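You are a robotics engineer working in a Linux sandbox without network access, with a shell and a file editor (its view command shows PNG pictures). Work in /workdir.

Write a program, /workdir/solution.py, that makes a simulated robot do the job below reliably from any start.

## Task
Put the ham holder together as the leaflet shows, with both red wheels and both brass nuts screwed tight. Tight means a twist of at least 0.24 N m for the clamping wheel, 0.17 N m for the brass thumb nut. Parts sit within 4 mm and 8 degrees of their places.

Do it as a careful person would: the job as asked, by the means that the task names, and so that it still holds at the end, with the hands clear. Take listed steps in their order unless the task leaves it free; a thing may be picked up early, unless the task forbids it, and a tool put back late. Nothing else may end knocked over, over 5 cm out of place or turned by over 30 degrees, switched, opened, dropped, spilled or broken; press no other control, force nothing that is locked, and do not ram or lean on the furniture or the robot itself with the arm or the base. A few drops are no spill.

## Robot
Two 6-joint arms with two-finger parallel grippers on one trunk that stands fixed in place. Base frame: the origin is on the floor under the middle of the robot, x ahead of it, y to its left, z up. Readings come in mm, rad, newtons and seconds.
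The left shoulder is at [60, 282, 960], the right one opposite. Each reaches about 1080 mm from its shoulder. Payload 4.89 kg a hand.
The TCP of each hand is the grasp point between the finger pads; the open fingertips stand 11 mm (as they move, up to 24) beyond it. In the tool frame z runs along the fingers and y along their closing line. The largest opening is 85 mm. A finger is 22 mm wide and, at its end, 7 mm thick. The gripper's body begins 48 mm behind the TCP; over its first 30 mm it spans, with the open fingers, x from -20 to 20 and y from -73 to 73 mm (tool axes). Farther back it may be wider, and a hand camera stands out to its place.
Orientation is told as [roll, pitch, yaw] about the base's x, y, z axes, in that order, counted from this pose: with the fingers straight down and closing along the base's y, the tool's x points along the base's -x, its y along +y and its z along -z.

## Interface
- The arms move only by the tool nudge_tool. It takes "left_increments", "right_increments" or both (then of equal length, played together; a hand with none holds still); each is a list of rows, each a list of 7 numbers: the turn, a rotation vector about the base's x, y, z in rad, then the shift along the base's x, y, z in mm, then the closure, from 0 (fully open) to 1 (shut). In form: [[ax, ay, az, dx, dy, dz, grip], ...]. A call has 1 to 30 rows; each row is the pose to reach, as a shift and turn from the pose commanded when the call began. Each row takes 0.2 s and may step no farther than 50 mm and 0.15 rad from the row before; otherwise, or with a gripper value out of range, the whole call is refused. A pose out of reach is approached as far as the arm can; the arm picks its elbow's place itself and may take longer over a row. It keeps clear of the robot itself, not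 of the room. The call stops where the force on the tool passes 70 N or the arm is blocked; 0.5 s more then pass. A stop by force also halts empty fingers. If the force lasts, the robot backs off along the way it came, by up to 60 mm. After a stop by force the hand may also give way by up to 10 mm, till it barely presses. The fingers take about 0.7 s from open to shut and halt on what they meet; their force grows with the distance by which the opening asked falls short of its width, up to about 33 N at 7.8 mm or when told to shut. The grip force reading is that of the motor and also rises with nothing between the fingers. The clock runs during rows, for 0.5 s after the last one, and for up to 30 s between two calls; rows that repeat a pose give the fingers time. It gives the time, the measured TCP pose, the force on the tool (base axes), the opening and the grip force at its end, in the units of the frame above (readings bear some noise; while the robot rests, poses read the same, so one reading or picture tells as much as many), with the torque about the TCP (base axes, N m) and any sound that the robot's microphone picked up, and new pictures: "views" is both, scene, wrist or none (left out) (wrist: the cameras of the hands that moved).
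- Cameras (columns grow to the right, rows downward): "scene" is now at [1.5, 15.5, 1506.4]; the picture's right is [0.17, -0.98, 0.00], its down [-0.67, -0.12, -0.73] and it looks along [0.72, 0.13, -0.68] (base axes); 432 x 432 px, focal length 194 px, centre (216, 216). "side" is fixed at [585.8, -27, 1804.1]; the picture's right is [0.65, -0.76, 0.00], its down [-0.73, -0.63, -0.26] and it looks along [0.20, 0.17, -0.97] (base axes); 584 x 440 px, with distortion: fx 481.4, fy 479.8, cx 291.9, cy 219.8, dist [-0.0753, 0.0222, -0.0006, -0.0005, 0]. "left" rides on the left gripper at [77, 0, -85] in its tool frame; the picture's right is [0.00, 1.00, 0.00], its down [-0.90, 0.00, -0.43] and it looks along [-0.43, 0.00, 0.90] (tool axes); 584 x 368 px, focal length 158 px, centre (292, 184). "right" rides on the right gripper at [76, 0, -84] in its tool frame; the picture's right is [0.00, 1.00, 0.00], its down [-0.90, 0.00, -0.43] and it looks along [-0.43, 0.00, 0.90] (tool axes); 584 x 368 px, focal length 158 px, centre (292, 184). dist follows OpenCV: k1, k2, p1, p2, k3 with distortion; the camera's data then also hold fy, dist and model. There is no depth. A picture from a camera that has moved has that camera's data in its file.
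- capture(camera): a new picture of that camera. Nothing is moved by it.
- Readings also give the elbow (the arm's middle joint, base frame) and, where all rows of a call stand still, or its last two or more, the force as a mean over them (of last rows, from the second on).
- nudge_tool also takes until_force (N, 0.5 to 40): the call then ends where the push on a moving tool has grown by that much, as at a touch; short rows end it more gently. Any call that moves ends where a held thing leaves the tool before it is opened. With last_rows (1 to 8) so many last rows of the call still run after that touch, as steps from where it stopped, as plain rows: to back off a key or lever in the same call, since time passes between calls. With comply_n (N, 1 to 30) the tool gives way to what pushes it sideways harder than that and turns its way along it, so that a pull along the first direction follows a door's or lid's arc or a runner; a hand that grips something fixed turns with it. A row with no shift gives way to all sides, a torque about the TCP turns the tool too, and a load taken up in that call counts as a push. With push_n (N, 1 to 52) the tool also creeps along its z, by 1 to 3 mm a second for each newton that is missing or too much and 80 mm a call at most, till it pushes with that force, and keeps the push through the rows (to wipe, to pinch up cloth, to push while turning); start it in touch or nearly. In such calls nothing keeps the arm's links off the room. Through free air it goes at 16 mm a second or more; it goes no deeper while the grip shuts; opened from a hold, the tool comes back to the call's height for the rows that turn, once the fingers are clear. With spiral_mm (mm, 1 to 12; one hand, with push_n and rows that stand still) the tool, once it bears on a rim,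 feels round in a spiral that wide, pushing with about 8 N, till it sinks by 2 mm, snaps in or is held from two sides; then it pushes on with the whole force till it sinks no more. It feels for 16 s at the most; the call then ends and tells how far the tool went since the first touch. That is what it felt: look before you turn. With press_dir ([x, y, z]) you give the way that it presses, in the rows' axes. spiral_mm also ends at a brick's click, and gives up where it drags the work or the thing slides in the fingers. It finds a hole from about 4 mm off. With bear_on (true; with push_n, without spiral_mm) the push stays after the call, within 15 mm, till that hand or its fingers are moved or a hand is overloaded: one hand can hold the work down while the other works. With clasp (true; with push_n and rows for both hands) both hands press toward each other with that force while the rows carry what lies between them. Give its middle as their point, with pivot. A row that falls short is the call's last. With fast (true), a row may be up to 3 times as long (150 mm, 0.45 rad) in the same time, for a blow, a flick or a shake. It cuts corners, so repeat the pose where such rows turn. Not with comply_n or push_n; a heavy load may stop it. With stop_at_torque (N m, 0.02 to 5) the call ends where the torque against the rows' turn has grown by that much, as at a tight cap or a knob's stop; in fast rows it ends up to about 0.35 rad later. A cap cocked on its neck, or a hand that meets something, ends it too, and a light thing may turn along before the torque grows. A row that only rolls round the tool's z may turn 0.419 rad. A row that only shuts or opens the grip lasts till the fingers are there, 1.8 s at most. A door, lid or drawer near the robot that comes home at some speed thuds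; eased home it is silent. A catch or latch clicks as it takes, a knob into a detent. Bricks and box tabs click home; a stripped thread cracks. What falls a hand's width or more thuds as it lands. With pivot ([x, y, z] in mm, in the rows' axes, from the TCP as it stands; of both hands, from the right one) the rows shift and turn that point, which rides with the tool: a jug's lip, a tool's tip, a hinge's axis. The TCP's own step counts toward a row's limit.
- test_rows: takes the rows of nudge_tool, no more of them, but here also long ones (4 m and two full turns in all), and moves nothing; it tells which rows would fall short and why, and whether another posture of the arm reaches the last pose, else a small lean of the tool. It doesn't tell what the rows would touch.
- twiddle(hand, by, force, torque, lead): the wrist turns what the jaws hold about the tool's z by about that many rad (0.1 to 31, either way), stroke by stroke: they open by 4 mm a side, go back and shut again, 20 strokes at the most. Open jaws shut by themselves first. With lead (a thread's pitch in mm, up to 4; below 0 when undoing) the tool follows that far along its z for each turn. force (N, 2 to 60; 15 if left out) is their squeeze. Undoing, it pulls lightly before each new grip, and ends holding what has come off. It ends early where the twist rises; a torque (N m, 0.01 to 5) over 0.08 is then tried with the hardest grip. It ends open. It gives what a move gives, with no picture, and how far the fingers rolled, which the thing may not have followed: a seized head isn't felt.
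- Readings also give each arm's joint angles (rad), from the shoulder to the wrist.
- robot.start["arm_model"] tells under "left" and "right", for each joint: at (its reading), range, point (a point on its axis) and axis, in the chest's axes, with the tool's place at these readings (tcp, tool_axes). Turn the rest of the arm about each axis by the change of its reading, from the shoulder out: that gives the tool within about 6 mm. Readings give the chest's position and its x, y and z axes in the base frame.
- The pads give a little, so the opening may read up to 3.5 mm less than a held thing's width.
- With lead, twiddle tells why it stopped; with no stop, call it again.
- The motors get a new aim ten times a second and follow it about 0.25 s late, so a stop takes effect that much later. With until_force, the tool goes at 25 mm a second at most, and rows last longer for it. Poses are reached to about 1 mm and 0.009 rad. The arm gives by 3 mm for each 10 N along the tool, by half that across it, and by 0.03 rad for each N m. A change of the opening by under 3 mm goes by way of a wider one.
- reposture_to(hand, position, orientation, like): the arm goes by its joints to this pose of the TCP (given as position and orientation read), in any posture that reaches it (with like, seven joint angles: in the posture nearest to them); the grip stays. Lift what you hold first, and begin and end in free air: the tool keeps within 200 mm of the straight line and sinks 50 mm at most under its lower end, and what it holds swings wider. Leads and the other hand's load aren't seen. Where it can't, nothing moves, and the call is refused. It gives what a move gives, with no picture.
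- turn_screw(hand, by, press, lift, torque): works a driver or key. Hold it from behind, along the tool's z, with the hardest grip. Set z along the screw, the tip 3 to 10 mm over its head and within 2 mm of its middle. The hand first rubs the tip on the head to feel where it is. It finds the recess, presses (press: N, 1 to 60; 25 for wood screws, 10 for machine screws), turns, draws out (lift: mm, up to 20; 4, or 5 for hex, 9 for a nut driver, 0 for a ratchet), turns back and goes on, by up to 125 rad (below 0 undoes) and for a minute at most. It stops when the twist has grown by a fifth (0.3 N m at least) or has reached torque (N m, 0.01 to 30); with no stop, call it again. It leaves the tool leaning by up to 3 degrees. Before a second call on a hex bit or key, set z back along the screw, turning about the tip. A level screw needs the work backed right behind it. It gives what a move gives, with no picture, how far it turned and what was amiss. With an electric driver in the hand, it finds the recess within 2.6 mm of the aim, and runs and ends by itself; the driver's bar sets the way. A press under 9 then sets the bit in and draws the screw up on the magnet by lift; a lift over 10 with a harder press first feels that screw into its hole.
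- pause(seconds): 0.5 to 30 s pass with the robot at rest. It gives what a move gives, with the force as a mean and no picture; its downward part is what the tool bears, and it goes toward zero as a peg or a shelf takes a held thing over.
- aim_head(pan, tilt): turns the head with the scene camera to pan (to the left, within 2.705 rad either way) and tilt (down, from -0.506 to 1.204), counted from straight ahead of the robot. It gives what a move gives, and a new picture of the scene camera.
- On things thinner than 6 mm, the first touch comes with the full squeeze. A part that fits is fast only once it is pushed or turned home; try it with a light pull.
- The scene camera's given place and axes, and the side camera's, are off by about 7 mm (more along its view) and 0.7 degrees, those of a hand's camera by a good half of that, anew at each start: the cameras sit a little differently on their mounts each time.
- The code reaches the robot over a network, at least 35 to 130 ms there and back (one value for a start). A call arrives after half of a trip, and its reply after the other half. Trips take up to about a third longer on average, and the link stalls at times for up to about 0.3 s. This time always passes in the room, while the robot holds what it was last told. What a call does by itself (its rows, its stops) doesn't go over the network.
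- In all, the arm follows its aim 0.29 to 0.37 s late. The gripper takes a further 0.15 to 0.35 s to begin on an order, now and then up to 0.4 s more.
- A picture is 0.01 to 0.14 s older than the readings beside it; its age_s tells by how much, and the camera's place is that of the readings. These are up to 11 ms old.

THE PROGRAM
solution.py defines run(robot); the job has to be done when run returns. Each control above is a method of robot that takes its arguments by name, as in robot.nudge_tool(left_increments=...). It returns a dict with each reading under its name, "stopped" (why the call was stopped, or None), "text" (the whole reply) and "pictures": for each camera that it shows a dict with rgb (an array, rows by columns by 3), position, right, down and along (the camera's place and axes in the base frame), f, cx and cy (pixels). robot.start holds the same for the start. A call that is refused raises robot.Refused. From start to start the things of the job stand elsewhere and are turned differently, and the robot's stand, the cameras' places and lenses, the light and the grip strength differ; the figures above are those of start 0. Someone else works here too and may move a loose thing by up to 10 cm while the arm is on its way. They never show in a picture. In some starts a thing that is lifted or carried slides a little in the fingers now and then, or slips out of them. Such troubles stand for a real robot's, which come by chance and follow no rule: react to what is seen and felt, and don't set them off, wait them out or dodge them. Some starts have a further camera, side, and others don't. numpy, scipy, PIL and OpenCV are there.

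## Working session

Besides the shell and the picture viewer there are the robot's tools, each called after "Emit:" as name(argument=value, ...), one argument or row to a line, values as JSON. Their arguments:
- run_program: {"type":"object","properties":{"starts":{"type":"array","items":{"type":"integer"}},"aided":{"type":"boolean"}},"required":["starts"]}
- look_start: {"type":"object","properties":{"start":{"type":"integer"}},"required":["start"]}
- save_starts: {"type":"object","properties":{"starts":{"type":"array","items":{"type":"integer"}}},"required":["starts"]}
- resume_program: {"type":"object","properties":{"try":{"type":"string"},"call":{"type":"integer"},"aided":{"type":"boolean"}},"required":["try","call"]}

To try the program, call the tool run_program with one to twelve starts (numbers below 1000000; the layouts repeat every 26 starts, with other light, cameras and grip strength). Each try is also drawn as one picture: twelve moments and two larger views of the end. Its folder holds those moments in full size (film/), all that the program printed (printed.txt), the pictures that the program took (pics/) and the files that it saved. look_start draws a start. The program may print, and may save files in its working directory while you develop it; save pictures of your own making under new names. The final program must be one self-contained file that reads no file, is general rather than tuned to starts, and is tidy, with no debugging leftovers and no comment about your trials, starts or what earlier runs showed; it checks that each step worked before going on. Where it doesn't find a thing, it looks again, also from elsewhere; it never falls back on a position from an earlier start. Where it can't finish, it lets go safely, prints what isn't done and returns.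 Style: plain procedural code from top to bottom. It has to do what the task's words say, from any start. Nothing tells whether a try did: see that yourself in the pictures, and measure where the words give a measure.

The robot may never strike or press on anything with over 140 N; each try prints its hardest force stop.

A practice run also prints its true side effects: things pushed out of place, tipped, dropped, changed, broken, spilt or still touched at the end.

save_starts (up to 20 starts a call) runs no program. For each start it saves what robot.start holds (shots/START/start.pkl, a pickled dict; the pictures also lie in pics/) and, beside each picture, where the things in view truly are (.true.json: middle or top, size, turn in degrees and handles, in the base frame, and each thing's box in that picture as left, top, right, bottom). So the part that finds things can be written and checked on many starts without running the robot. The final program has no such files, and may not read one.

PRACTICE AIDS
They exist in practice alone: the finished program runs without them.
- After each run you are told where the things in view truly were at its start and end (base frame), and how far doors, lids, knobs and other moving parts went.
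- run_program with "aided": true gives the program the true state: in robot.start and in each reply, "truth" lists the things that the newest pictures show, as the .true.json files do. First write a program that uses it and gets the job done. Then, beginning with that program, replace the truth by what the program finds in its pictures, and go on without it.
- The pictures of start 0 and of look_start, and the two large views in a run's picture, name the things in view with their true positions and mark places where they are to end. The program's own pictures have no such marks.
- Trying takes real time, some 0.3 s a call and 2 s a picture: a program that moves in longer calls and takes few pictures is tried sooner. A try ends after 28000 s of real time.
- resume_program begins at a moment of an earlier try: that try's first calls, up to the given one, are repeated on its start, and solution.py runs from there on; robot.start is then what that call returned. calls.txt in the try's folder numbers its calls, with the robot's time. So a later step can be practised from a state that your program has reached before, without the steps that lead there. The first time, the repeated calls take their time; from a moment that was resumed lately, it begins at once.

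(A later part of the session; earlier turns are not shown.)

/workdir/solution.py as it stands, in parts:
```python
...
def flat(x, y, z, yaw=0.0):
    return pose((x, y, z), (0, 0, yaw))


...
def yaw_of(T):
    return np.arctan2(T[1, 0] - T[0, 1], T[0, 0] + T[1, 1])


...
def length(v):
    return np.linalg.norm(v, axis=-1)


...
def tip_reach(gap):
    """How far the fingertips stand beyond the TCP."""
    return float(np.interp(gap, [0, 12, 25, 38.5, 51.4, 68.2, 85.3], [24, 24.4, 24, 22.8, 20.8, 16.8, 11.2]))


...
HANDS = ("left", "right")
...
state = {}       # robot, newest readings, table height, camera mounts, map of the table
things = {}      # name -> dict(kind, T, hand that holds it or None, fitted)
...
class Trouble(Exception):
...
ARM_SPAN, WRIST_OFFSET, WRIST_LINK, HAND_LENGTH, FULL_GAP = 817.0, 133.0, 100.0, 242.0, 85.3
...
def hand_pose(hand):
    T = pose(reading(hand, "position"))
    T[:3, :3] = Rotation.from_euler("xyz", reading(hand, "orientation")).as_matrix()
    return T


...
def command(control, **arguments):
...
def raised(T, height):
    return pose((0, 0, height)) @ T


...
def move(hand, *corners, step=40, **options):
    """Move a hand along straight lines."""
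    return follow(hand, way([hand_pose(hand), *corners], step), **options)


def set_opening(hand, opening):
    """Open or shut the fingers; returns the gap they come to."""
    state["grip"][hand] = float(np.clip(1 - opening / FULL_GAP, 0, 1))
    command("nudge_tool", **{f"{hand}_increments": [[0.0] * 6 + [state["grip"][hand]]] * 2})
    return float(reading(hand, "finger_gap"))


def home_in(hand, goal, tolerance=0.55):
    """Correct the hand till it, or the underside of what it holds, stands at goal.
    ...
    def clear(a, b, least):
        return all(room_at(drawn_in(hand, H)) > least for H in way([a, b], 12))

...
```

View /workdir/runs/068_start72/film.png

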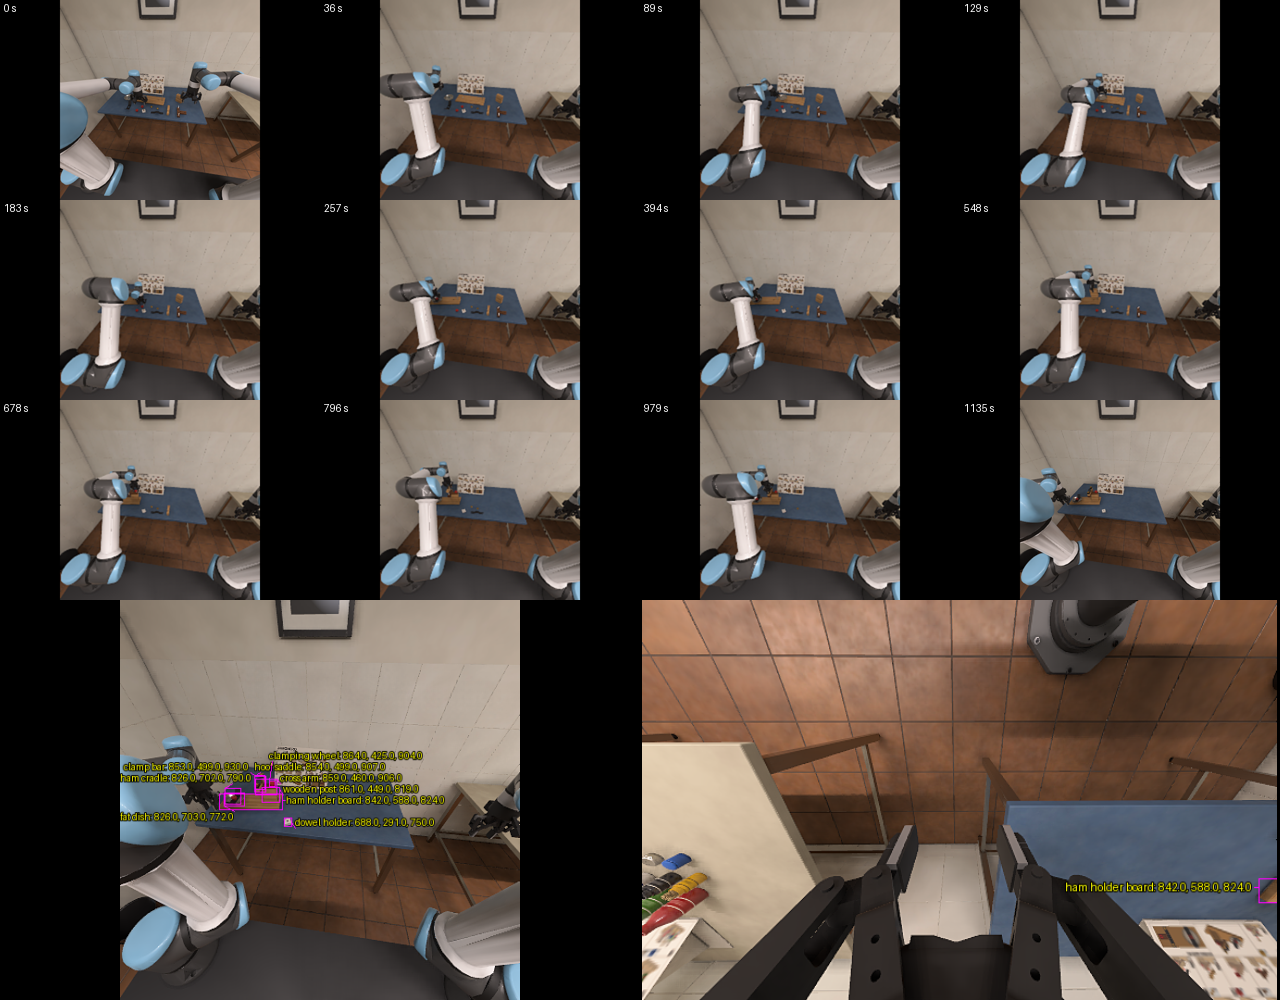

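```bash
cd /workdir && nproc && grep -n "^def " solution.py | sed -n 1,200p | awk '{printf "%s ", $0} END {print ""}' | cut -c1-7000; awk '/^def tighten\(/,/^def tighten_again/' solution.py; awk '/^def tighten_again/,/^def zzzz/' solution.py | head -24
```

```text
2
23:def pose(xyz=(0, 0, 0), turn=(0, 0, 0)): 30:def flat(x, y, z, yaw=0.0): 34:def moved(T, points): 38:def inv(T): 42:def yaw_of(T): 46:def tilt_of(T): 50:def heading_of(T): 55:def slid(rest, T): 60:def turn_of(T): 64:def wrap(angle, period=2 * np.pi): 68:def length(v): 72:def unit(v): 78:def box(x0, x1, y0, y1, z0, z1): 82:def ring(r, z, x=0.0, y=0.0, n=24): 87:def peg(r, z0, z1, x=0.0, y=0.0, chamfer=0.0, n=24): 92:def mirrored(half_width, corners): 98:def planes_of(points): 102:def depth_in(planes, points): 107:def hull_edges(points, spacing): 122:def hull_skin(points, spacing): 133:def shape(colour, pieces, studs=(), rims=(), period=2 * np.pi, spacing=2.0, hollow=False): 204:def is_small(own): 208:def middle_of(own): 212:def tip_reach(gap): 217:def finger_solids(gap): 234:def hand_model(gap): 249:def thing(kind, T): 253:def assembly(): 257:def cloud_of_things(*without): 266:def camera_pose(picture): 272:def make_view(hand, picture, gap): 280:def camera_of(view): 284:def project(view, points): 292:def sample(image, pixels): 299:def behind(points, eye, solids, margin): 312:def in_sight(view, points, own, others): 334:def visible_edges(view, own, others): 352:def match_edges(view, own, edges, span): 374:def slopes(view, match, frame): 384:def robust_step(J, offset, weight, stiffness, strain, scale): 401:def best_of(fits): 405:def fit(group, views, freedom=LYING, frame=None, spans=(6, 4, 2.5, 1.5, 1.5), focus=np.inf): 435:def fit_from(T, own, views, *freedom, **options): 441:def calibrate(views, spans): 477:def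 ramp(value, start, end): 481:def paint(view, corners, mask): 488:def colours_of(view): 513:def on_level(view, image, z): 528:def covered_by(view, known): 541:def unexplained(view, own, on_others): 552:def top_view(model, T, x, y): 563:def candidates(own, views, rest, count=3): 597:def colour_share(own, views): 611:def freedom_of(own): 616:def best_views(own, views, count=3): 626:def is_propped(own): 634:def locate(own, views, rests, freedom=None): 659:def locate_near(own, views, T, freedom, spans=(3, 2, 1.5)): 673:def pitch_of(kind, T): 678:def on_broad_face(own): 682:def toppled(kind, pitch, roll=0.0): 688:def shown_well(own, view): 696:def search(own, views): 730:def review(views): 745:def bare_table(views): 754:def largest_patch(mask): 764:def map_the_table(views): 769:def map_the_leaflet(views): 781:def footprint(own): 789:def at_map(image, points): 794:def free_space(*without): 815:def reading(hand, name): 819:def hand_pose(hand): 825:def load_of(hand): 829:def command(control, **arguments): 846:def felt(hand): 852:def look(hand): 857:def raised(T, height): 861:def way(corners, step): 871:def follow(hand, poses, **options): 885:def move(hand, *corners, step=40, **options): 890:def set_opening(hand, opening): 897:def home_in(hand, goal, tolerance=0.55): 917:def arm_at(hand, H): 930:def spare_reach(hand, H): 938:def spare_upright(x, y, z): 945:def drawn_in(hand, H): 955:def obstacles(*without): 959:def lowest_of(T, model): 963:def distance_to(T, model, cloud, limit=30.0): 972:def room(hand, H, gap, cloud): 987:def free_way(hand, goal, gap): 1015:def travel(hand, goal, opening=None): 1026:def park(hand): 1034:def grasp(x, y, z, yaw, width, tilt=0.0, twist=0.0, lean=0.0, slack=9.0, back=45.0, cost=0.0): 1049:def in_frame(frame, chosen): 1053:def both_ways(x, y, z, yaw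, width, tilts=(0,), **more): 1057:def all_round(z, width, tilts=(0,), **more): 1117:def leaflet_step(name, on, place, entry, rests=0.0, pitch=None, torque=None): 1142:def place_of(job): 1146:def goal_of(own): 1153:def grasp_room(hand, H, chosen, cloud): 1164:def usable_grasps(hand, own, T, grasps, cloud): 1178:def plan_fitting(own, T, job): 1195:def lack_of_reach(own, spots): 1201:def free_places(own, rest): 1224:def righting_grasps(kind, pitch): 1243:def righted(kind, pitch): 1248:def pinches(own): 1262:def settable(grasps, T): 1268:def leads_on(own, T, job): 1279:def best_shift(own, job, grasps, rest): 1301:def plan_shift(own, job): 1327:def plan_tip_up(own): 1344:def plan_put_down(own): 1360:def trailed(slide, shift): 1367:def on_slid_board(slide, points): 1373:def slide_of(board): 1377:def spare_over_board(slide): 1383:def plan_slide(): 1409:def confirm(own, view): 1426:def reach_round(hand, own, chosen): 1441:def draw_nearer(hand, own, chosen): 1452:def tip_up(own): 1462:def pick_up(hand, own, chosen): 1478:def slip_of(own, T): 1483:def check_hold(own, view): 1502:def holding_at(own, T): 1507:def let_go(own): 1515:def put_down(own, T): 1532:def refit_assembly(view, about): 1543:def height_of(own, job): 1548:def on_pins(own, job): 1552:def whole_periods(own): 1558:def in_line(own, job): 1564:def aside(line, k, radius): 1569:def ease_down(own, job, height, force, give=(0, 0, 0)): 1580:def sight_pins(own, job): 1593:def enter(own, job): 1612:def work_loose(own, job, line, stalls): 1622:def slide_down(own, job): 1650:def wrist_roll(): 1654:def roll_hand(by, sink=0.0, rate=ROLL_STEP, **options): 1661:def twist_home(own, job): 1686:def tighten(own, job): 1713:def turn_cradle(sense): 1737:def bind_on_cradle(own, job): 1751:def screw_down(own, job): 1762:def tighten_again(own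): 1777:def carry_along(before): 1785:def slide_board(): 1833:def view_from(hand, H): 1844:def views_all_over(): 1849:def views_over(point, height): 1856:def survey(): 1880:def find_again(own, needed=True): 1900:def bring_within_reach(own, job): 1926:def inspect_pins(job, yaw): 1935:def fit_part(job): 1963:def free_the_hands(job): 1980:def do_step(job): 2002:def begin(robot): 2009:def withdraw(job): 2021:def run(robot): 
def tighten(own, job):
    """Turn a wheel or nut down its thread, stroke by stroke, till it is tight; returns how far it ran freely."""
    chosen, lead = own["grasp"], job["pitch"] / (2 * np.pi)
    at_first = own["to_turn"] or job["rests"] / lead
    own.update(hand=None, to_turn=at_first)
    for _ in range(14):
        state["grip"]["left"] = 1 - chosen["opening"] / FULL_GAP
        roll_hand(ROLL_LIMIT - wrist_roll())
        here = hand_pose("left")
        error = moved(place_of(job), [0, 0, max(0, own["to_turn"] * lead) + chosen["hold"][2, 3]]) - here[:3, 3]
        lean = turn_of(flat(0, 0, 0, yaw_of(here)) @ inv(here))
        command("nudge_tool", left_increments=[[*lean.tolist(), *error.tolist(), state["grip"]["left"]]])
        state["grip"]["left"], before = 1.0, wrist_roll()
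        last = own["to_turn"] < 2.5
        by = 2.8 if last else min(ROLL_LIMIT + before, own["to_turn"] - 1)
        sink = min(by, max(0, own["to_turn"])) * lead
        stopped = roll_hand(-by, sink, 0.1 if last else ROLL_STEP, stop_at_torque=0.14)
        if abs(reading("left", "finger_gap") - chosen["width"]) > 3.5:
            raise Trouble("it has gone from its thread")
        own["to_turn"] -= before - wrist_roll()
        own["twist"] = twist_home(own, job) if stopped else None
        if own["twist"]:
            set_opening("left", chosen["opening"])
            return at_first - own["to_turn"]
    raise Trouble("it does not come tight")


def turn_cradle(sense):
    """With the open fingers round its wheel, take the cradle and turn it to the end of its play (1: anticlockwise)."""
    cradle = things["cradle"]
    chosen = min(FITTING_GRASPS["cradle"], key=lambda g: abs(yaw_of(cradle["T"] @ g["hold"])))
    H = raised(cradle["T"] @ chosen["hold"], 0.7)
    state["grip"]["left"] = 1 - chosen["opening"] / FULL_GAP
    roll_hand(-wrist_roll())
    move("left", raised(H, 9))
    if move("left", H, step=4, until_force=5):
        raise Trouble("the fingers met something")
    home_in("left", H)
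    if abs(set_opening("left", 0) - chosen["width"]) > 3:
        raise Trouble("the fingers did not get the cradle")
    for _ in range(14):
        roll_hand(0.02 * sense)
        if -sense * reading("left", "torque")[2] > 0.25:
            break
    else:
        raise Trouble("the cradle finds no stop on its boss")
    cradle["T"] = goal_of(cradle) @ flat(0, 0, 0, sense * CRADLE_PLAY)
    set_opening("left", chosen["opening"])
    move("left", raised(hand_pose("left"), 9))


def bind_on_cradle(own, job):
    """Take up the cradle's play, which would let its wheel come loose.

    The wheel is tightened with the cradle turned along with it, and the cradle is then turned against it.
    """
    for _ in range(3):
        turn_cradle(-1)
        tighten(own, job)
        turn_cradle(1)
        if tighten(own, job) < 0.9:
            return
    raise Trouble("it does not stay tight")


def screw_down(own, job):
    """Screw a wheel or nut tight and draw the hand back; returns a view from there."""
    tighten(own, job)
    if job["name"] == "wheel 1":
        bind_on_cradle(own, job)
    print(f"{job['name']}: tightened with {own['twist']:.2f} N m")
    move("left", drawn_in("left", hand_pose("left") @ own["grasp"]["back"]), step=15)
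    roll_hand(-wrist_roll())
    return look("left")


def tighten_again(own):
def tighten_again(own):
    """Go back to a nut and take up what it has given as its neighbour was tightened."""
    chosen = own["grasp"]
    H = flat(*moved(place_of(own["job"]), [0, 0, chosen["hold"][2, 3]]))
    travel("left", H @ chosen["back"], chosen["opening"])
    if move("left", H, step=8, until_force=5):
        raise Trouble("the fingers met something")
    screw_down(own, own["job"])


# ---------------------------------------------------------------- sliding the board

DRAWN = (2, 2, 1e-3, 1e-5, 1e-5, 0.1)      # freedom of the board while the fingers hold its stud


def carry_along(before):
    """Move what is fitted to the board as the board has moved from the pose before."""
    board = things["board"]
    for own in assembly():
        if own is not board:
            own["T"] = board["T"] @ inv(before) @ own["T"]


def slide_board():
```

```bash
cd /workdir && for f in command hand_pose reading move set_opening home_in flat; do awk -v f="^def $f\\\\(" '$0 ~ f {p=1; print; next} p && /^def /{exit} p' solution.py; done; tail -n 32 solution.py; grep -n "twiddle" runs/068_start72/calls.txt | head -20; grep -n '"wheel 1"' solution.py
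```

```text
def command(control, **arguments):
    try:
        reply = getattr(state["robot"], control)(**arguments)
    except state["robot"].Refused as refusal:
        raise Trouble(f"the robot refused a move: {refusal}") from None
    state["readings"].update(reply)
    why = reply["stopped"] or ""
    state["knocks"] += "passed its limit" in why or "blocked" in why
    for own in things.values():
        if own["hand"]:
            own["T"] = hand_pose(own["hand"]) @ own["in_hand"]
            if "left the tool" in why or reading(own["hand"], "finger_gap") < own["gap"] - 4:
                own.update(hand=None, astray=True, T=flat(*own["T"][:2, 3], state["table"], heading_of(own["T"])))
                raise Trouble("it has slipped out of the fingers")
    return reply


def hand_pose(hand):
    T = pose(reading(hand, "position"))
    T[:3, :3] = Rotation.from_euler("xyz", reading(hand, "orientation")).as_matrix()
    return T


def reading(hand, name):
    return np.array(state["readings"][f"{hand}_{name}"], float)


def move(hand, *corners, step=40, **options):
    """Move a hand along straight lines."""
    return follow(hand, way([hand_pose(hand), *corners], step), **options)


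def set_opening(hand, opening):
    """Open or shut the fingers; returns the gap they come to."""
    state["grip"][hand] = float(np.clip(1 - opening / FULL_GAP, 0, 1))
    command("nudge_tool", **{f"{hand}_increments": [[0.0] * 6 + [state["grip"][hand]]] * 2})
    return float(reading(hand, "finger_gap"))


def home_in(hand, goal, tolerance=0.55):
    """Correct the hand till it, or the underside of what it holds, stands at goal.

    The arm moves in steps of about a millimetre and half a degree, which sets the tolerance.
    """
    load = load_of(hand)
    point = load["in_hand"][:3, 3] if load else np.zeros(3)
    for _ in range(5):
        here = hand_pose(hand)
        error = moved(goal, point) - moved(here, point)
        if abs(turn_of(goal @ inv(here))).max() > 0.007:
            move(hand, goal, step=10)
        elif abs(error * (1, 1, 0.6)).max() > tolerance:
            move(hand, pose(error) @ here, step=10)
        else:
            return


# ---------------------------------------------------------------- reach and room

def flat(x, y, z, yaw=0.0):
    return pose((x, y, z), (0, 0, yaw))



def begin(robot):
    state.update(robot=robot, readings=dict(robot.start), grip={hand: 0.0 for hand in HANDS}, blue={}, knocks=0,
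                 table=NOMINAL_TABLE, correction={hand: np.eye(4) for hand in HANDS}, leaflet=np.zeros((0, 3)))
    state["mount"] = {hand: inv(hand_pose(hand)) @ camera_pose(robot.start["pictures"][hand]) for hand in HANDS}
    things.clear()


def withdraw(job):
    """Let go of whatever is held and take both hands clear of the work."""
    for _ in range(3):
        try:
            free_the_hands(job)
            for hand in HANDS:
                park(hand)
            return
        except Trouble as trouble:
            print(f"clearing the hands: {trouble}")


def run(robot):
    begin(robot)
    job = STEPS[0]
    try:
        survey()
        for job in STEPS:
            do_step(job)
    except Exception as trouble:
        print(f"Giving up: {trouble}.")
    withdraw(job)
    left_over = [job["name"] for job in STEPS if job["name"] not in things or not things[job["name"]]["fitted"]]
    print(f"Not done: {', '.join(left_over)}." if left_over else "The ham holder is put together.")
1130:    leaflet_step("wheel 1", "board", (BOSS_X, 0, 31), 14, **WHEEL),
1754:    if job["name"] == "wheel 1":
1825:SEARCH_ORDER = ("board", "dish", "holder", "arm", "post", "saddle", "cradle", "bar", "wheel 1", "wheel 2",
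1993:            if job["name"] == "wheel 1":
```

```bash
cd /workdir && sed -n 1026,1140p solution.py; awk '/^def roll_hand/,/^def tighten\(/' solution.py; sed -n 857,890p solution.py; grep -n "CRADLE_PLAY\s*=\|ROLL_LIMIT\s*=\|^PARK\|^BOSS_X" solution.py
```

```text
def park(hand):
    place = flat(500, 560 * SIDE[hand], state["table"] + 280)
    if length((hand_pose(hand) - place)[:3, 3]) > 20:
        travel(hand, place)


# ---------------------------------------------------------------- ways to hold the parts

def grasp(x, y, z, yaw, width, tilt=0.0, twist=0.0, lean=0.0, slack=9.0, back=45.0, cost=0.0):
    """A grasp with the fingertips at (x, y, z) of a part, closing across yaw.

    tilt turns the hand about its closing line and lean about the line across that. With twist the
    hand comes in askew and the part swings round as the fingers shut. slack is the room left on
    either side of the part and back the distance from which the hand goes in.
    """
    hold = flat(x, y, z + 11 * np.sin(abs(tilt)), yaw) @ pose(turn=(lean, tilt, 0)) \
        @ flat(0, 0, tip_reach(width))
    take = flat(x, y, 0, twist) @ flat(-x, -y, 0) @ hold
    opening = FULL_GAP if twist else width + 2 * slack
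    return dict(hold=hold, take=take, width=width, opening=opening, twist=twist, back=flat(0, 0, back),
                cost=cost + 12 * abs(tilt) + 60 * abs(twist))


def in_frame(frame, chosen):
    return dict(chosen, hold=frame @ chosen["hold"], take=frame @ chosen["take"])


def both_ways(x, y, z, yaw, width, tilts=(0,), **more):
    return [grasp(x, y, z, yaw + turn, width, np.radians(tilt), **more) for turn in (0, np.pi) for tilt in tilts]


def all_round(z, width, tilts=(0,), **more):
    return [g for yaw in np.arange(12) * np.pi / 12 for g in both_ways(0, 0, z, yaw, width, tilts, **more)]


TILTS = (0, -15, 15, -30, 30, 45)
DISH_GRASPS = [grasp(59.8 * np.cos(a), 59.8 * np.sin(a), 8, a + side * ACROSS, 4, lean=side * 0.49, slack=4.5, back=35)
               for a in np.arange(18) * np.pi / 9 for side in (1, -1)]

# For putting a part in its place:
FITTING_GRASPS = {
    "dish": DISH_GRASPS,
    "cradle": both_ways(0, 0, -0.3, ACROSS, 40, slack=7, back=35),
    "wheel": all_round(5, 34, slack=7, back=35),
    "nut": all_round(5, 24.2, slack=7, back=32),
    "dowel": all_round(19, 12, back=32),
    "post": [grasp(-5, 0, 80, np.pi, 40, back=50), grasp(-5, 0, 80, 0, 40, back=50, cost=2)],
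    "arm": [grasp(8, 0, 3, np.pi, 40), grasp(8, 0, 3, 0, 40, cost=2)],
    "saddle": both_ways(0, 0, 2.5, ACROSS, 28),
    "bar": both_ways(0, 0, 7, ACROSS, 28, back=35),
}

# For moving it to another spot on the table:
SHIFTING_GRASPS = {
    "dish": DISH_GRASPS,
    "cradle": both_ways(0, 0, -0.3, ACROSS, 40, slack=7, back=35)
    + [g for y in (-38, 38) for g in both_ways(0, y, 0.5, ACROSS, 40, TILTS, back=55, cost=15)],
    "wheel": all_round(4, 34, (0, 20, 40), slack=6),
    "nut": all_round(3, 24.2, (0, 20, 40), slack=6),
    "dowel": all_round(19, 12, (0, 20, 40)),
    "post": both_ways(0, 0, 86, 0, 40, TILTS, back=55)
    + [grasp(end * 22, 0, 50, (1 - end) * ACROSS, 40, tilt, twist, back=60, cost=10)
       for end in (1, -1) for tilt in (0.8, 1.0) for twist in np.arange(-9, 10) * 0.11],
    "arm": both_ways(-17, 0, 3, 0, 40, TILTS) + both_ways(15, 0, 3, 0, 40, TILTS, cost=8)
    + [g for y in (-36, 36) for g in both_ways(-50, y, 3, ACROSS, 32, TILTS, back=70, cost=8)],
    "saddle": [g for y in (-45, 0, 45) for g in both_ways(0, y, 2.5, ACROSS, 28, TILTS, cost=abs(y) / 5)],
    "bar": both_ways(0, 0, 5, ACROSS, 28, TILTS)
    + [g for y in (-30, 30) for g in both_ways(0, y, 2, ACROSS, 28, TILTS, cost=8)],
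}

# For pinching it however it lies: a point between two faces, the way across them and the width there.
X, Y, Z = np.eye(3)
RADII = ring(1, 0)[:12]
PINCHES = {
    "dish": [],
    "cradle": [((0, y, z), X, 40) for y, z in ((0, 2), (-30, 2), (30, 2), (-55, 18), (55, 18))]
    + [((0, y, 2), Z, 4) for y in (-26, 0, 26)],
    "wheel": [((0, 0, 13), across, 34) for across in RADII] + [((0, 0, 10), Z, 20)],
    "nut": [((0, 0, 10), across, 24.2) for across in RADII] + [((0, 0, 8), Z, 16)],
    "dowel": [((0, 0, z), across, 12) for across in RADII for z in (10, 22)] + [((0, 0, 16), Z, 32)],
    "post": [((x, 0, z), Y, 40) for x, z in ((0, 95), (0, 15), (-30, 55), (30, 55))],
    "arm": [((x, 0, 10), Y, 40) for x in (-17, 5, 25)] + [((-50, y, 10), X, 32) for y in (-36, 36)],
    "saddle": [((0, y, 10), X, 28) for y in (-55, -28, 0, 28, 55)]
    + [((0, 0, 7.4), Z, 14.8), ((0, -50, 13), Z, 26), ((0, 50, 13), Z, 26)],
    "bar": [((0, y, z), across, width) for y, z in ((0, 18.5), (-50, 2.5), (50, 2.5))
            for across, width in ((X, 28), (Z, 5))] + [((0, y, 10), X, 28) for y in (-26, 26)],
}


# ---------------------------------------------------------------- the leaflet's steps

def leaflet_step(name, on, place, entry, rests=0.0, pitch=None, torque=None):
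    """The part name goes to a place on the part on.

    entry is the height over that place at which it meets its first pin. A threaded part rests
    on its thread at about the height rests, and is then screwed down to torque.
    """
    return dict(name=name, on=on, place=flat(*place), entry=entry, rests=rests, pitch=pitch, torque=torque)


WHEEL, NUT = dict(rests=7.5, pitch=1.25, torque=0.24), dict(rests=6.0, pitch=1.0, torque=0.17)
STEPS = [
    leaflet_step("dish", "board", (BOSS_X, 0, 24), 21),
    leaflet_step("cradle", "board", (BOSS_X, 0, 27), 18),
    leaflet_step("wheel 1", "board", (BOSS_X, 0, 31), 14, **WHEEL),
    leaflet_step("post", "board", (POST_X, 0, 24), 145),
    leaflet_step("dowel", "post", (-HOLE_X, 0, 94), 16),
    leaflet_step("arm", "board", (POST_X, 0, 134), 35),
    leaflet_step("wheel 2", "board", (POST_X + HOLE_X, 0, 154), 15, **WHEEL),
    leaflet_step("saddle", "arm", (ARM_STUD_X, 0, 20), 44),
    leaflet_step("bar", "arm", (ARM_STUD_X, 0, 46), 18),
    leaflet_step("nut 1", "arm", (ARM_STUD_X, -ARM_STUD_Y, 51), 13, **NUT),
    leaflet_step("nut 2", "arm", (ARM_STUD_X, ARM_STUD_Y, 51), 13, **NUT),
]

def roll_hand(by, sink=0.0, rate=ROLL_STEP, **options):
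    """Set the fingers, then turn the left hand about its axis; by is counted anticlockwise from above."""
    n, axis, grip = int(abs(by) / rate) + 1, hand_pose("left")[:3, 2], state["grip"]["left"]
    rows = [[*(axis * by * k / n).tolist(), 0.0, 0.0, float(-sink * k / n), grip] for k in range(n + 1)]
    return command("nudge_tool", left_increments=rows, **options)["stopped"]


def twist_home(own, job):
    """Turn on in small steps from where a stroke met resistance; returns the twist once it is ample, else None.

    The pads slip over the knurl's ridges and pass on their full torque only as they meet a flat, so a
    weak grip is asked for less margin with each ridge. The twist is a mean of three readings, since one
    alone is noisy. The thread is so stiff that the least turn back undoes it.
    """
    slipped, steps = 0, [0.0, 0.0]
    while wrist_roll() > -ROLL_LIMIT - 0.15:
        roll_hand(-0.03)
        wanted = job["torque"] * (1.1 + 0.6 * 0.96 ** slipped)
        steps.append(reading("left", "torque")[2])
        at_rest = steps[-1:]
        while len(at_rest) < 3 and np.mean(at_rest) > 0.9 * wanted:
            at_rest.append(felt("left")[5])
        twist = max(np.mean(at_rest), np.mean(steps[-3:]))
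        if twist > wanted:
            return twist
        if steps[-1] > 0.5 * job["torque"]:
            slipped += 1
        else:
            own["to_turn"] -= 0.03
    return None


def tighten(own, job):
def raised(T, height):
    return pose((0, 0, height)) @ T


def way(corners, step):
    """Poses along a path. The yaw is never taken the short way round, where the wrist has its stop."""
    coordinates = [np.r_[T[:3, 3], turn_of(flat(0, 0, 0, -yaw_of(T)) @ T)[:2], yaw_of(T)] for T in corners]
    poses = []
    for a, b in zip(coordinates, coordinates[1:]):
        n = int(max(length(b[:3] - a[:3]) / step, length(b[3:] - a[3:]) / 0.125)) + 1
        poses += [flat(*c[:3], c[5]) @ pose(turn=(c[3], c[4], 0)) for c in np.linspace(a, b, n + 1)[1:]]
    return poses


def follow(hand, poses, **options):
    """Take a hand through poses; returns why it stopped, or None."""
    while poses:
        here, batch, poses = hand_pose(hand), poses[:28], poses[28:]
        if length(batch[0][:3, 3] - here[:3, 3]) > 49 or length(turn_of(batch[0] @ inv(here))) > 0.148:
            return "it fell short"
        rows = [[*turn_of(T @ inv(here)).tolist(), *(T - here)[:3, 3].tolist(), state["grip"][hand]]
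                for T in batch]
        stopped = command("nudge_tool", **{f"{hand}_increments": rows}, **options)["stopped"]
        if stopped:
            return stopped
    return None


def move(hand, *corners, step=40, **options):
    """Move a hand along straight lines."""
    return follow(hand, way([hand_pose(hand), *corners], step), **options)


def set_opening(hand, opening):
1647:CRADLE_PLAY = 0.083      # how far the cradle can turn either way on its square boss
```

```bash
cd /workdir && cat > probe_tail.py <<'EOF'


SENSE = 1


def run(robot):
    state.update(robot=robot, readings=dict(robot.start), grip={h: 0.0 for h in HANDS}, knocks=0)
    things.clear()
    state["readings"].update(robot.pause(seconds=0.5))
    def truth():
        tr = robot.capture(camera="left")["truth"]
        near = lambda t: length(np.array(t["centre"][:2]) - (826, 702)) < 20
        return {t["name"]: t for t in tr if near(t) or t["name"] == "ham holder board"}
    def yaws():
        return {k: v["yaw"] for k, v in truth().items()}
    here = hand_pose("left")
    state["grip"]["left"] = 1 - 48 / FULL_GAP
    print(move("left", flat(800, 702, here[2, 3] - 60), flat(826, 702, 880)), hand_pose("left")[:3, 3])
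    tr = truth()
    print(tr)
    w = tr["clamping wheel"]
    H = flat(*w["centre"][:2], w["foot_top_z"][0] + 5 + tip_reach(34))
    print(move("left", H, step=8, until_force=5))
    home_in("left", H)
    print("before", yaws(), "gap", set_opening("left", 0), yaws(), flush=True)
    for block in range(5):
        out = [-SENSE * command("nudge_tool", left_increments=[[0, 0, SENSE * 0.015, 0, 0, 0, 1.0]])["left_torque"][2] for k in range(8)]
        print("sense", SENSE, " ".join(f"{x:.2f}" for x in out), "hand", round(np.degrees(yaw_of(hand_pose("left"))), 1), yaws(), flush=True)
    set_opening("left", 48)
    move("left", raised(hand_pose("left"), 50), step=15)
EOF
cat clean_v11.py probe_tail.py > solution.py && python3 -m py_compile solution.py && (nohup sh -c 'sleep 1800; cp /workdir/clean_v11.py /workdir/solution.py' >/dev/null 2>&1 & echo $! > restore.pid)
```

```text
(no output)
```

Emit:
resume_program(
  try="068_start72",
  call=691,
  aided=true,
)

```text
start 72: the program ran to its end; ended at 1188 s after 56 calls; force stops 0; side effects: none; picture: runs/069_start72/film.png
truly, at the start (base frame, mm): ham holder board middle [912.0, 253.0, 824.0], turned -94.0 degrees; fat dish middle [922.0, 580.0, 748.0], turned -72.0 degrees; ham cradle middle [738.0, 508.0, 763.0], turned -87.0 degrees; wooden post middle [938.0, -147.0, 795.0], turned -125.0 degrees; dowel middle [688.0, 291.0, 760.0], turned -65.0 degrees; cross arm middle [726.0, -170.0, 772.0], turned -91.0 degrees; hoof saddle middle [742.0, -8.0, 753.0], turned -92.0 degrees; clamp bar middle [687.0, 126.0, 750.0], turned 1.0 degrees; clamping wheel middle [686.0, 377.0, 750.0], turned -112.0 degrees; brass thumb nut middle [751.0, 128.0, 748.0], turned -126.0 degrees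; clamping wheel middle [759.0, 331.0, 750.0], turned -67.0 degrees; brass thumb nut middle [773.0, 212.0, 748.0], turned -82.0 degrees; dowel holder middle [688.0, 291.0, 750.0], turned -65.0 degrees
truly, at the end (base frame, mm): ham holder board middle [842.0, 588.0, 824.0], turned -82.0 degrees; fat dish middle [826.0, 703.0, 772.0], turned -64.0 degrees; ham cradle middle [826.0, 702.0, 790.0], turned -87.0 degrees; wooden post middle [861.0, 449.0, 819.0], turned -83.0 degrees; dowel middle [857.0, 474.0, 874.0], turned -52.0 degrees; cross arm middle [859.0, 460.0, 906.0], turned -82.0 degrees; hoof saddle middle [854.0, 499.0, 907.0], turned -82.0 degrees; clamp bar middle [853.0, 499.0, 930.0], turned 98.0 degrees; clamping wheel middle [864.0, 425.0, 904.0], turned -130.0 degrees; brass thumb nut middle [913.0, 507.0, 933.0], turned -152.0 degrees; clamping wheel middle [826.0, 702.0, 781.0], turned -162.0 degrees; brass thumb nut middle [794.0, 491.0, 933.0], turned -114.0 degrees; dowel holder middle [688.0, 291.0, 750.0], turned -65.0 degrees
None [827.3 699.1 883.2]
{'ham holder board': {'name': 'ham holder board', 'centre': [842.0, 588.0, 824.0], 'size': [400.0, 150.0, 169.0], 'yaw': -82.0, 'tilt': 0, 'foot_top_z': [740.0, 909.0]}, 'fat dish': {'name': 'fat dish', 'centre': [826.0, 703.0, 772.0], 'size': [132.0, 132.0, 17.0], 'yaw': -64.0, 'tilt': 0, 'foot_top_z': [764.0, 781.0]}, 'ham cradle': {'name': 'ham cradle', 'centre': [826.0, 702.0, 790.0], 'size': [40.0, 152.0, 46.0], 'yaw': -87.0, 'tilt': 0, 'foot_top_z': [767.0, 813.0]}, 'clamping wheel': {'name': 'clamping wheel', 'centre': [826.0, 702.0, 781.0], 'size': [34.0, 34.0, 20.0], 'yaw': 163.0, 'tilt': 0, 'foot_top_z': [771.0, 791.0]}}
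None
before {'ham holder board': -82.0, 'fat dish': -64.0, 'ham cradle': -87.0, 'clamping wheel': 163.0} gap 33.2 {'ham holder board': -82.0, 'fat dish': -64.0, 'ham cradle': -87.0, 'clamping wheel': 163.0}
sense 1 0.33 0.28 0.38 0.21 0.36 0.23 0.33 0.34 hand 6.4 {'ham holder board': -82.0, 'fat dish': -64.0, 'ham cradle': -87.0, 'clamping wheel': 169.0}
sense 1 0.34 0.29 0.30 0.25 0.24 0.18 0.29 0.19 hand 13.6 {'ham holder board': -82.0, 'fat dish': -64.0, 'ham cradle': -87.0, 'clamping wheel': 176.0}
sense 1 0.20 0.16 -0.01 0.19 0.02 0.11 0.16 0.12 hand 20.8 {'ham holder board': -82.0, 'fat dish': -64.0, 'ham cradle': -87.0, 'clamping wheel': -176.0}
sense 1 0.13 -0.03 0.03 0.10 0.09 0.14 0.09 0.09 hand 27.6 {'ham holder board': -82.0, 'fat dish': -64.0, 'ham cradle': -87.0, 'clamping wheel': -169.0}
sense 1 0.05 0.06 0.05 0.05 0.05 0.07 0.06 0.05 hand 34.7 {'ham holder board': -82.0, 'fat dish': -64.0, 'ham cradle': -87.0, 'clamping wheel': -162.0}
```

```bash
cd /workdir && cp clean_v11.py solution.py && pkill -P $(cat restore.pid) 2>/dev/null; sleep 0.5; cd /workdir && cmp solution.py runs/068_start72/solution.py && python3 -m py_compile solution.py && echo "restored: identical to the file of run 068"
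```

```text
restored: identical to the file of run 068
```

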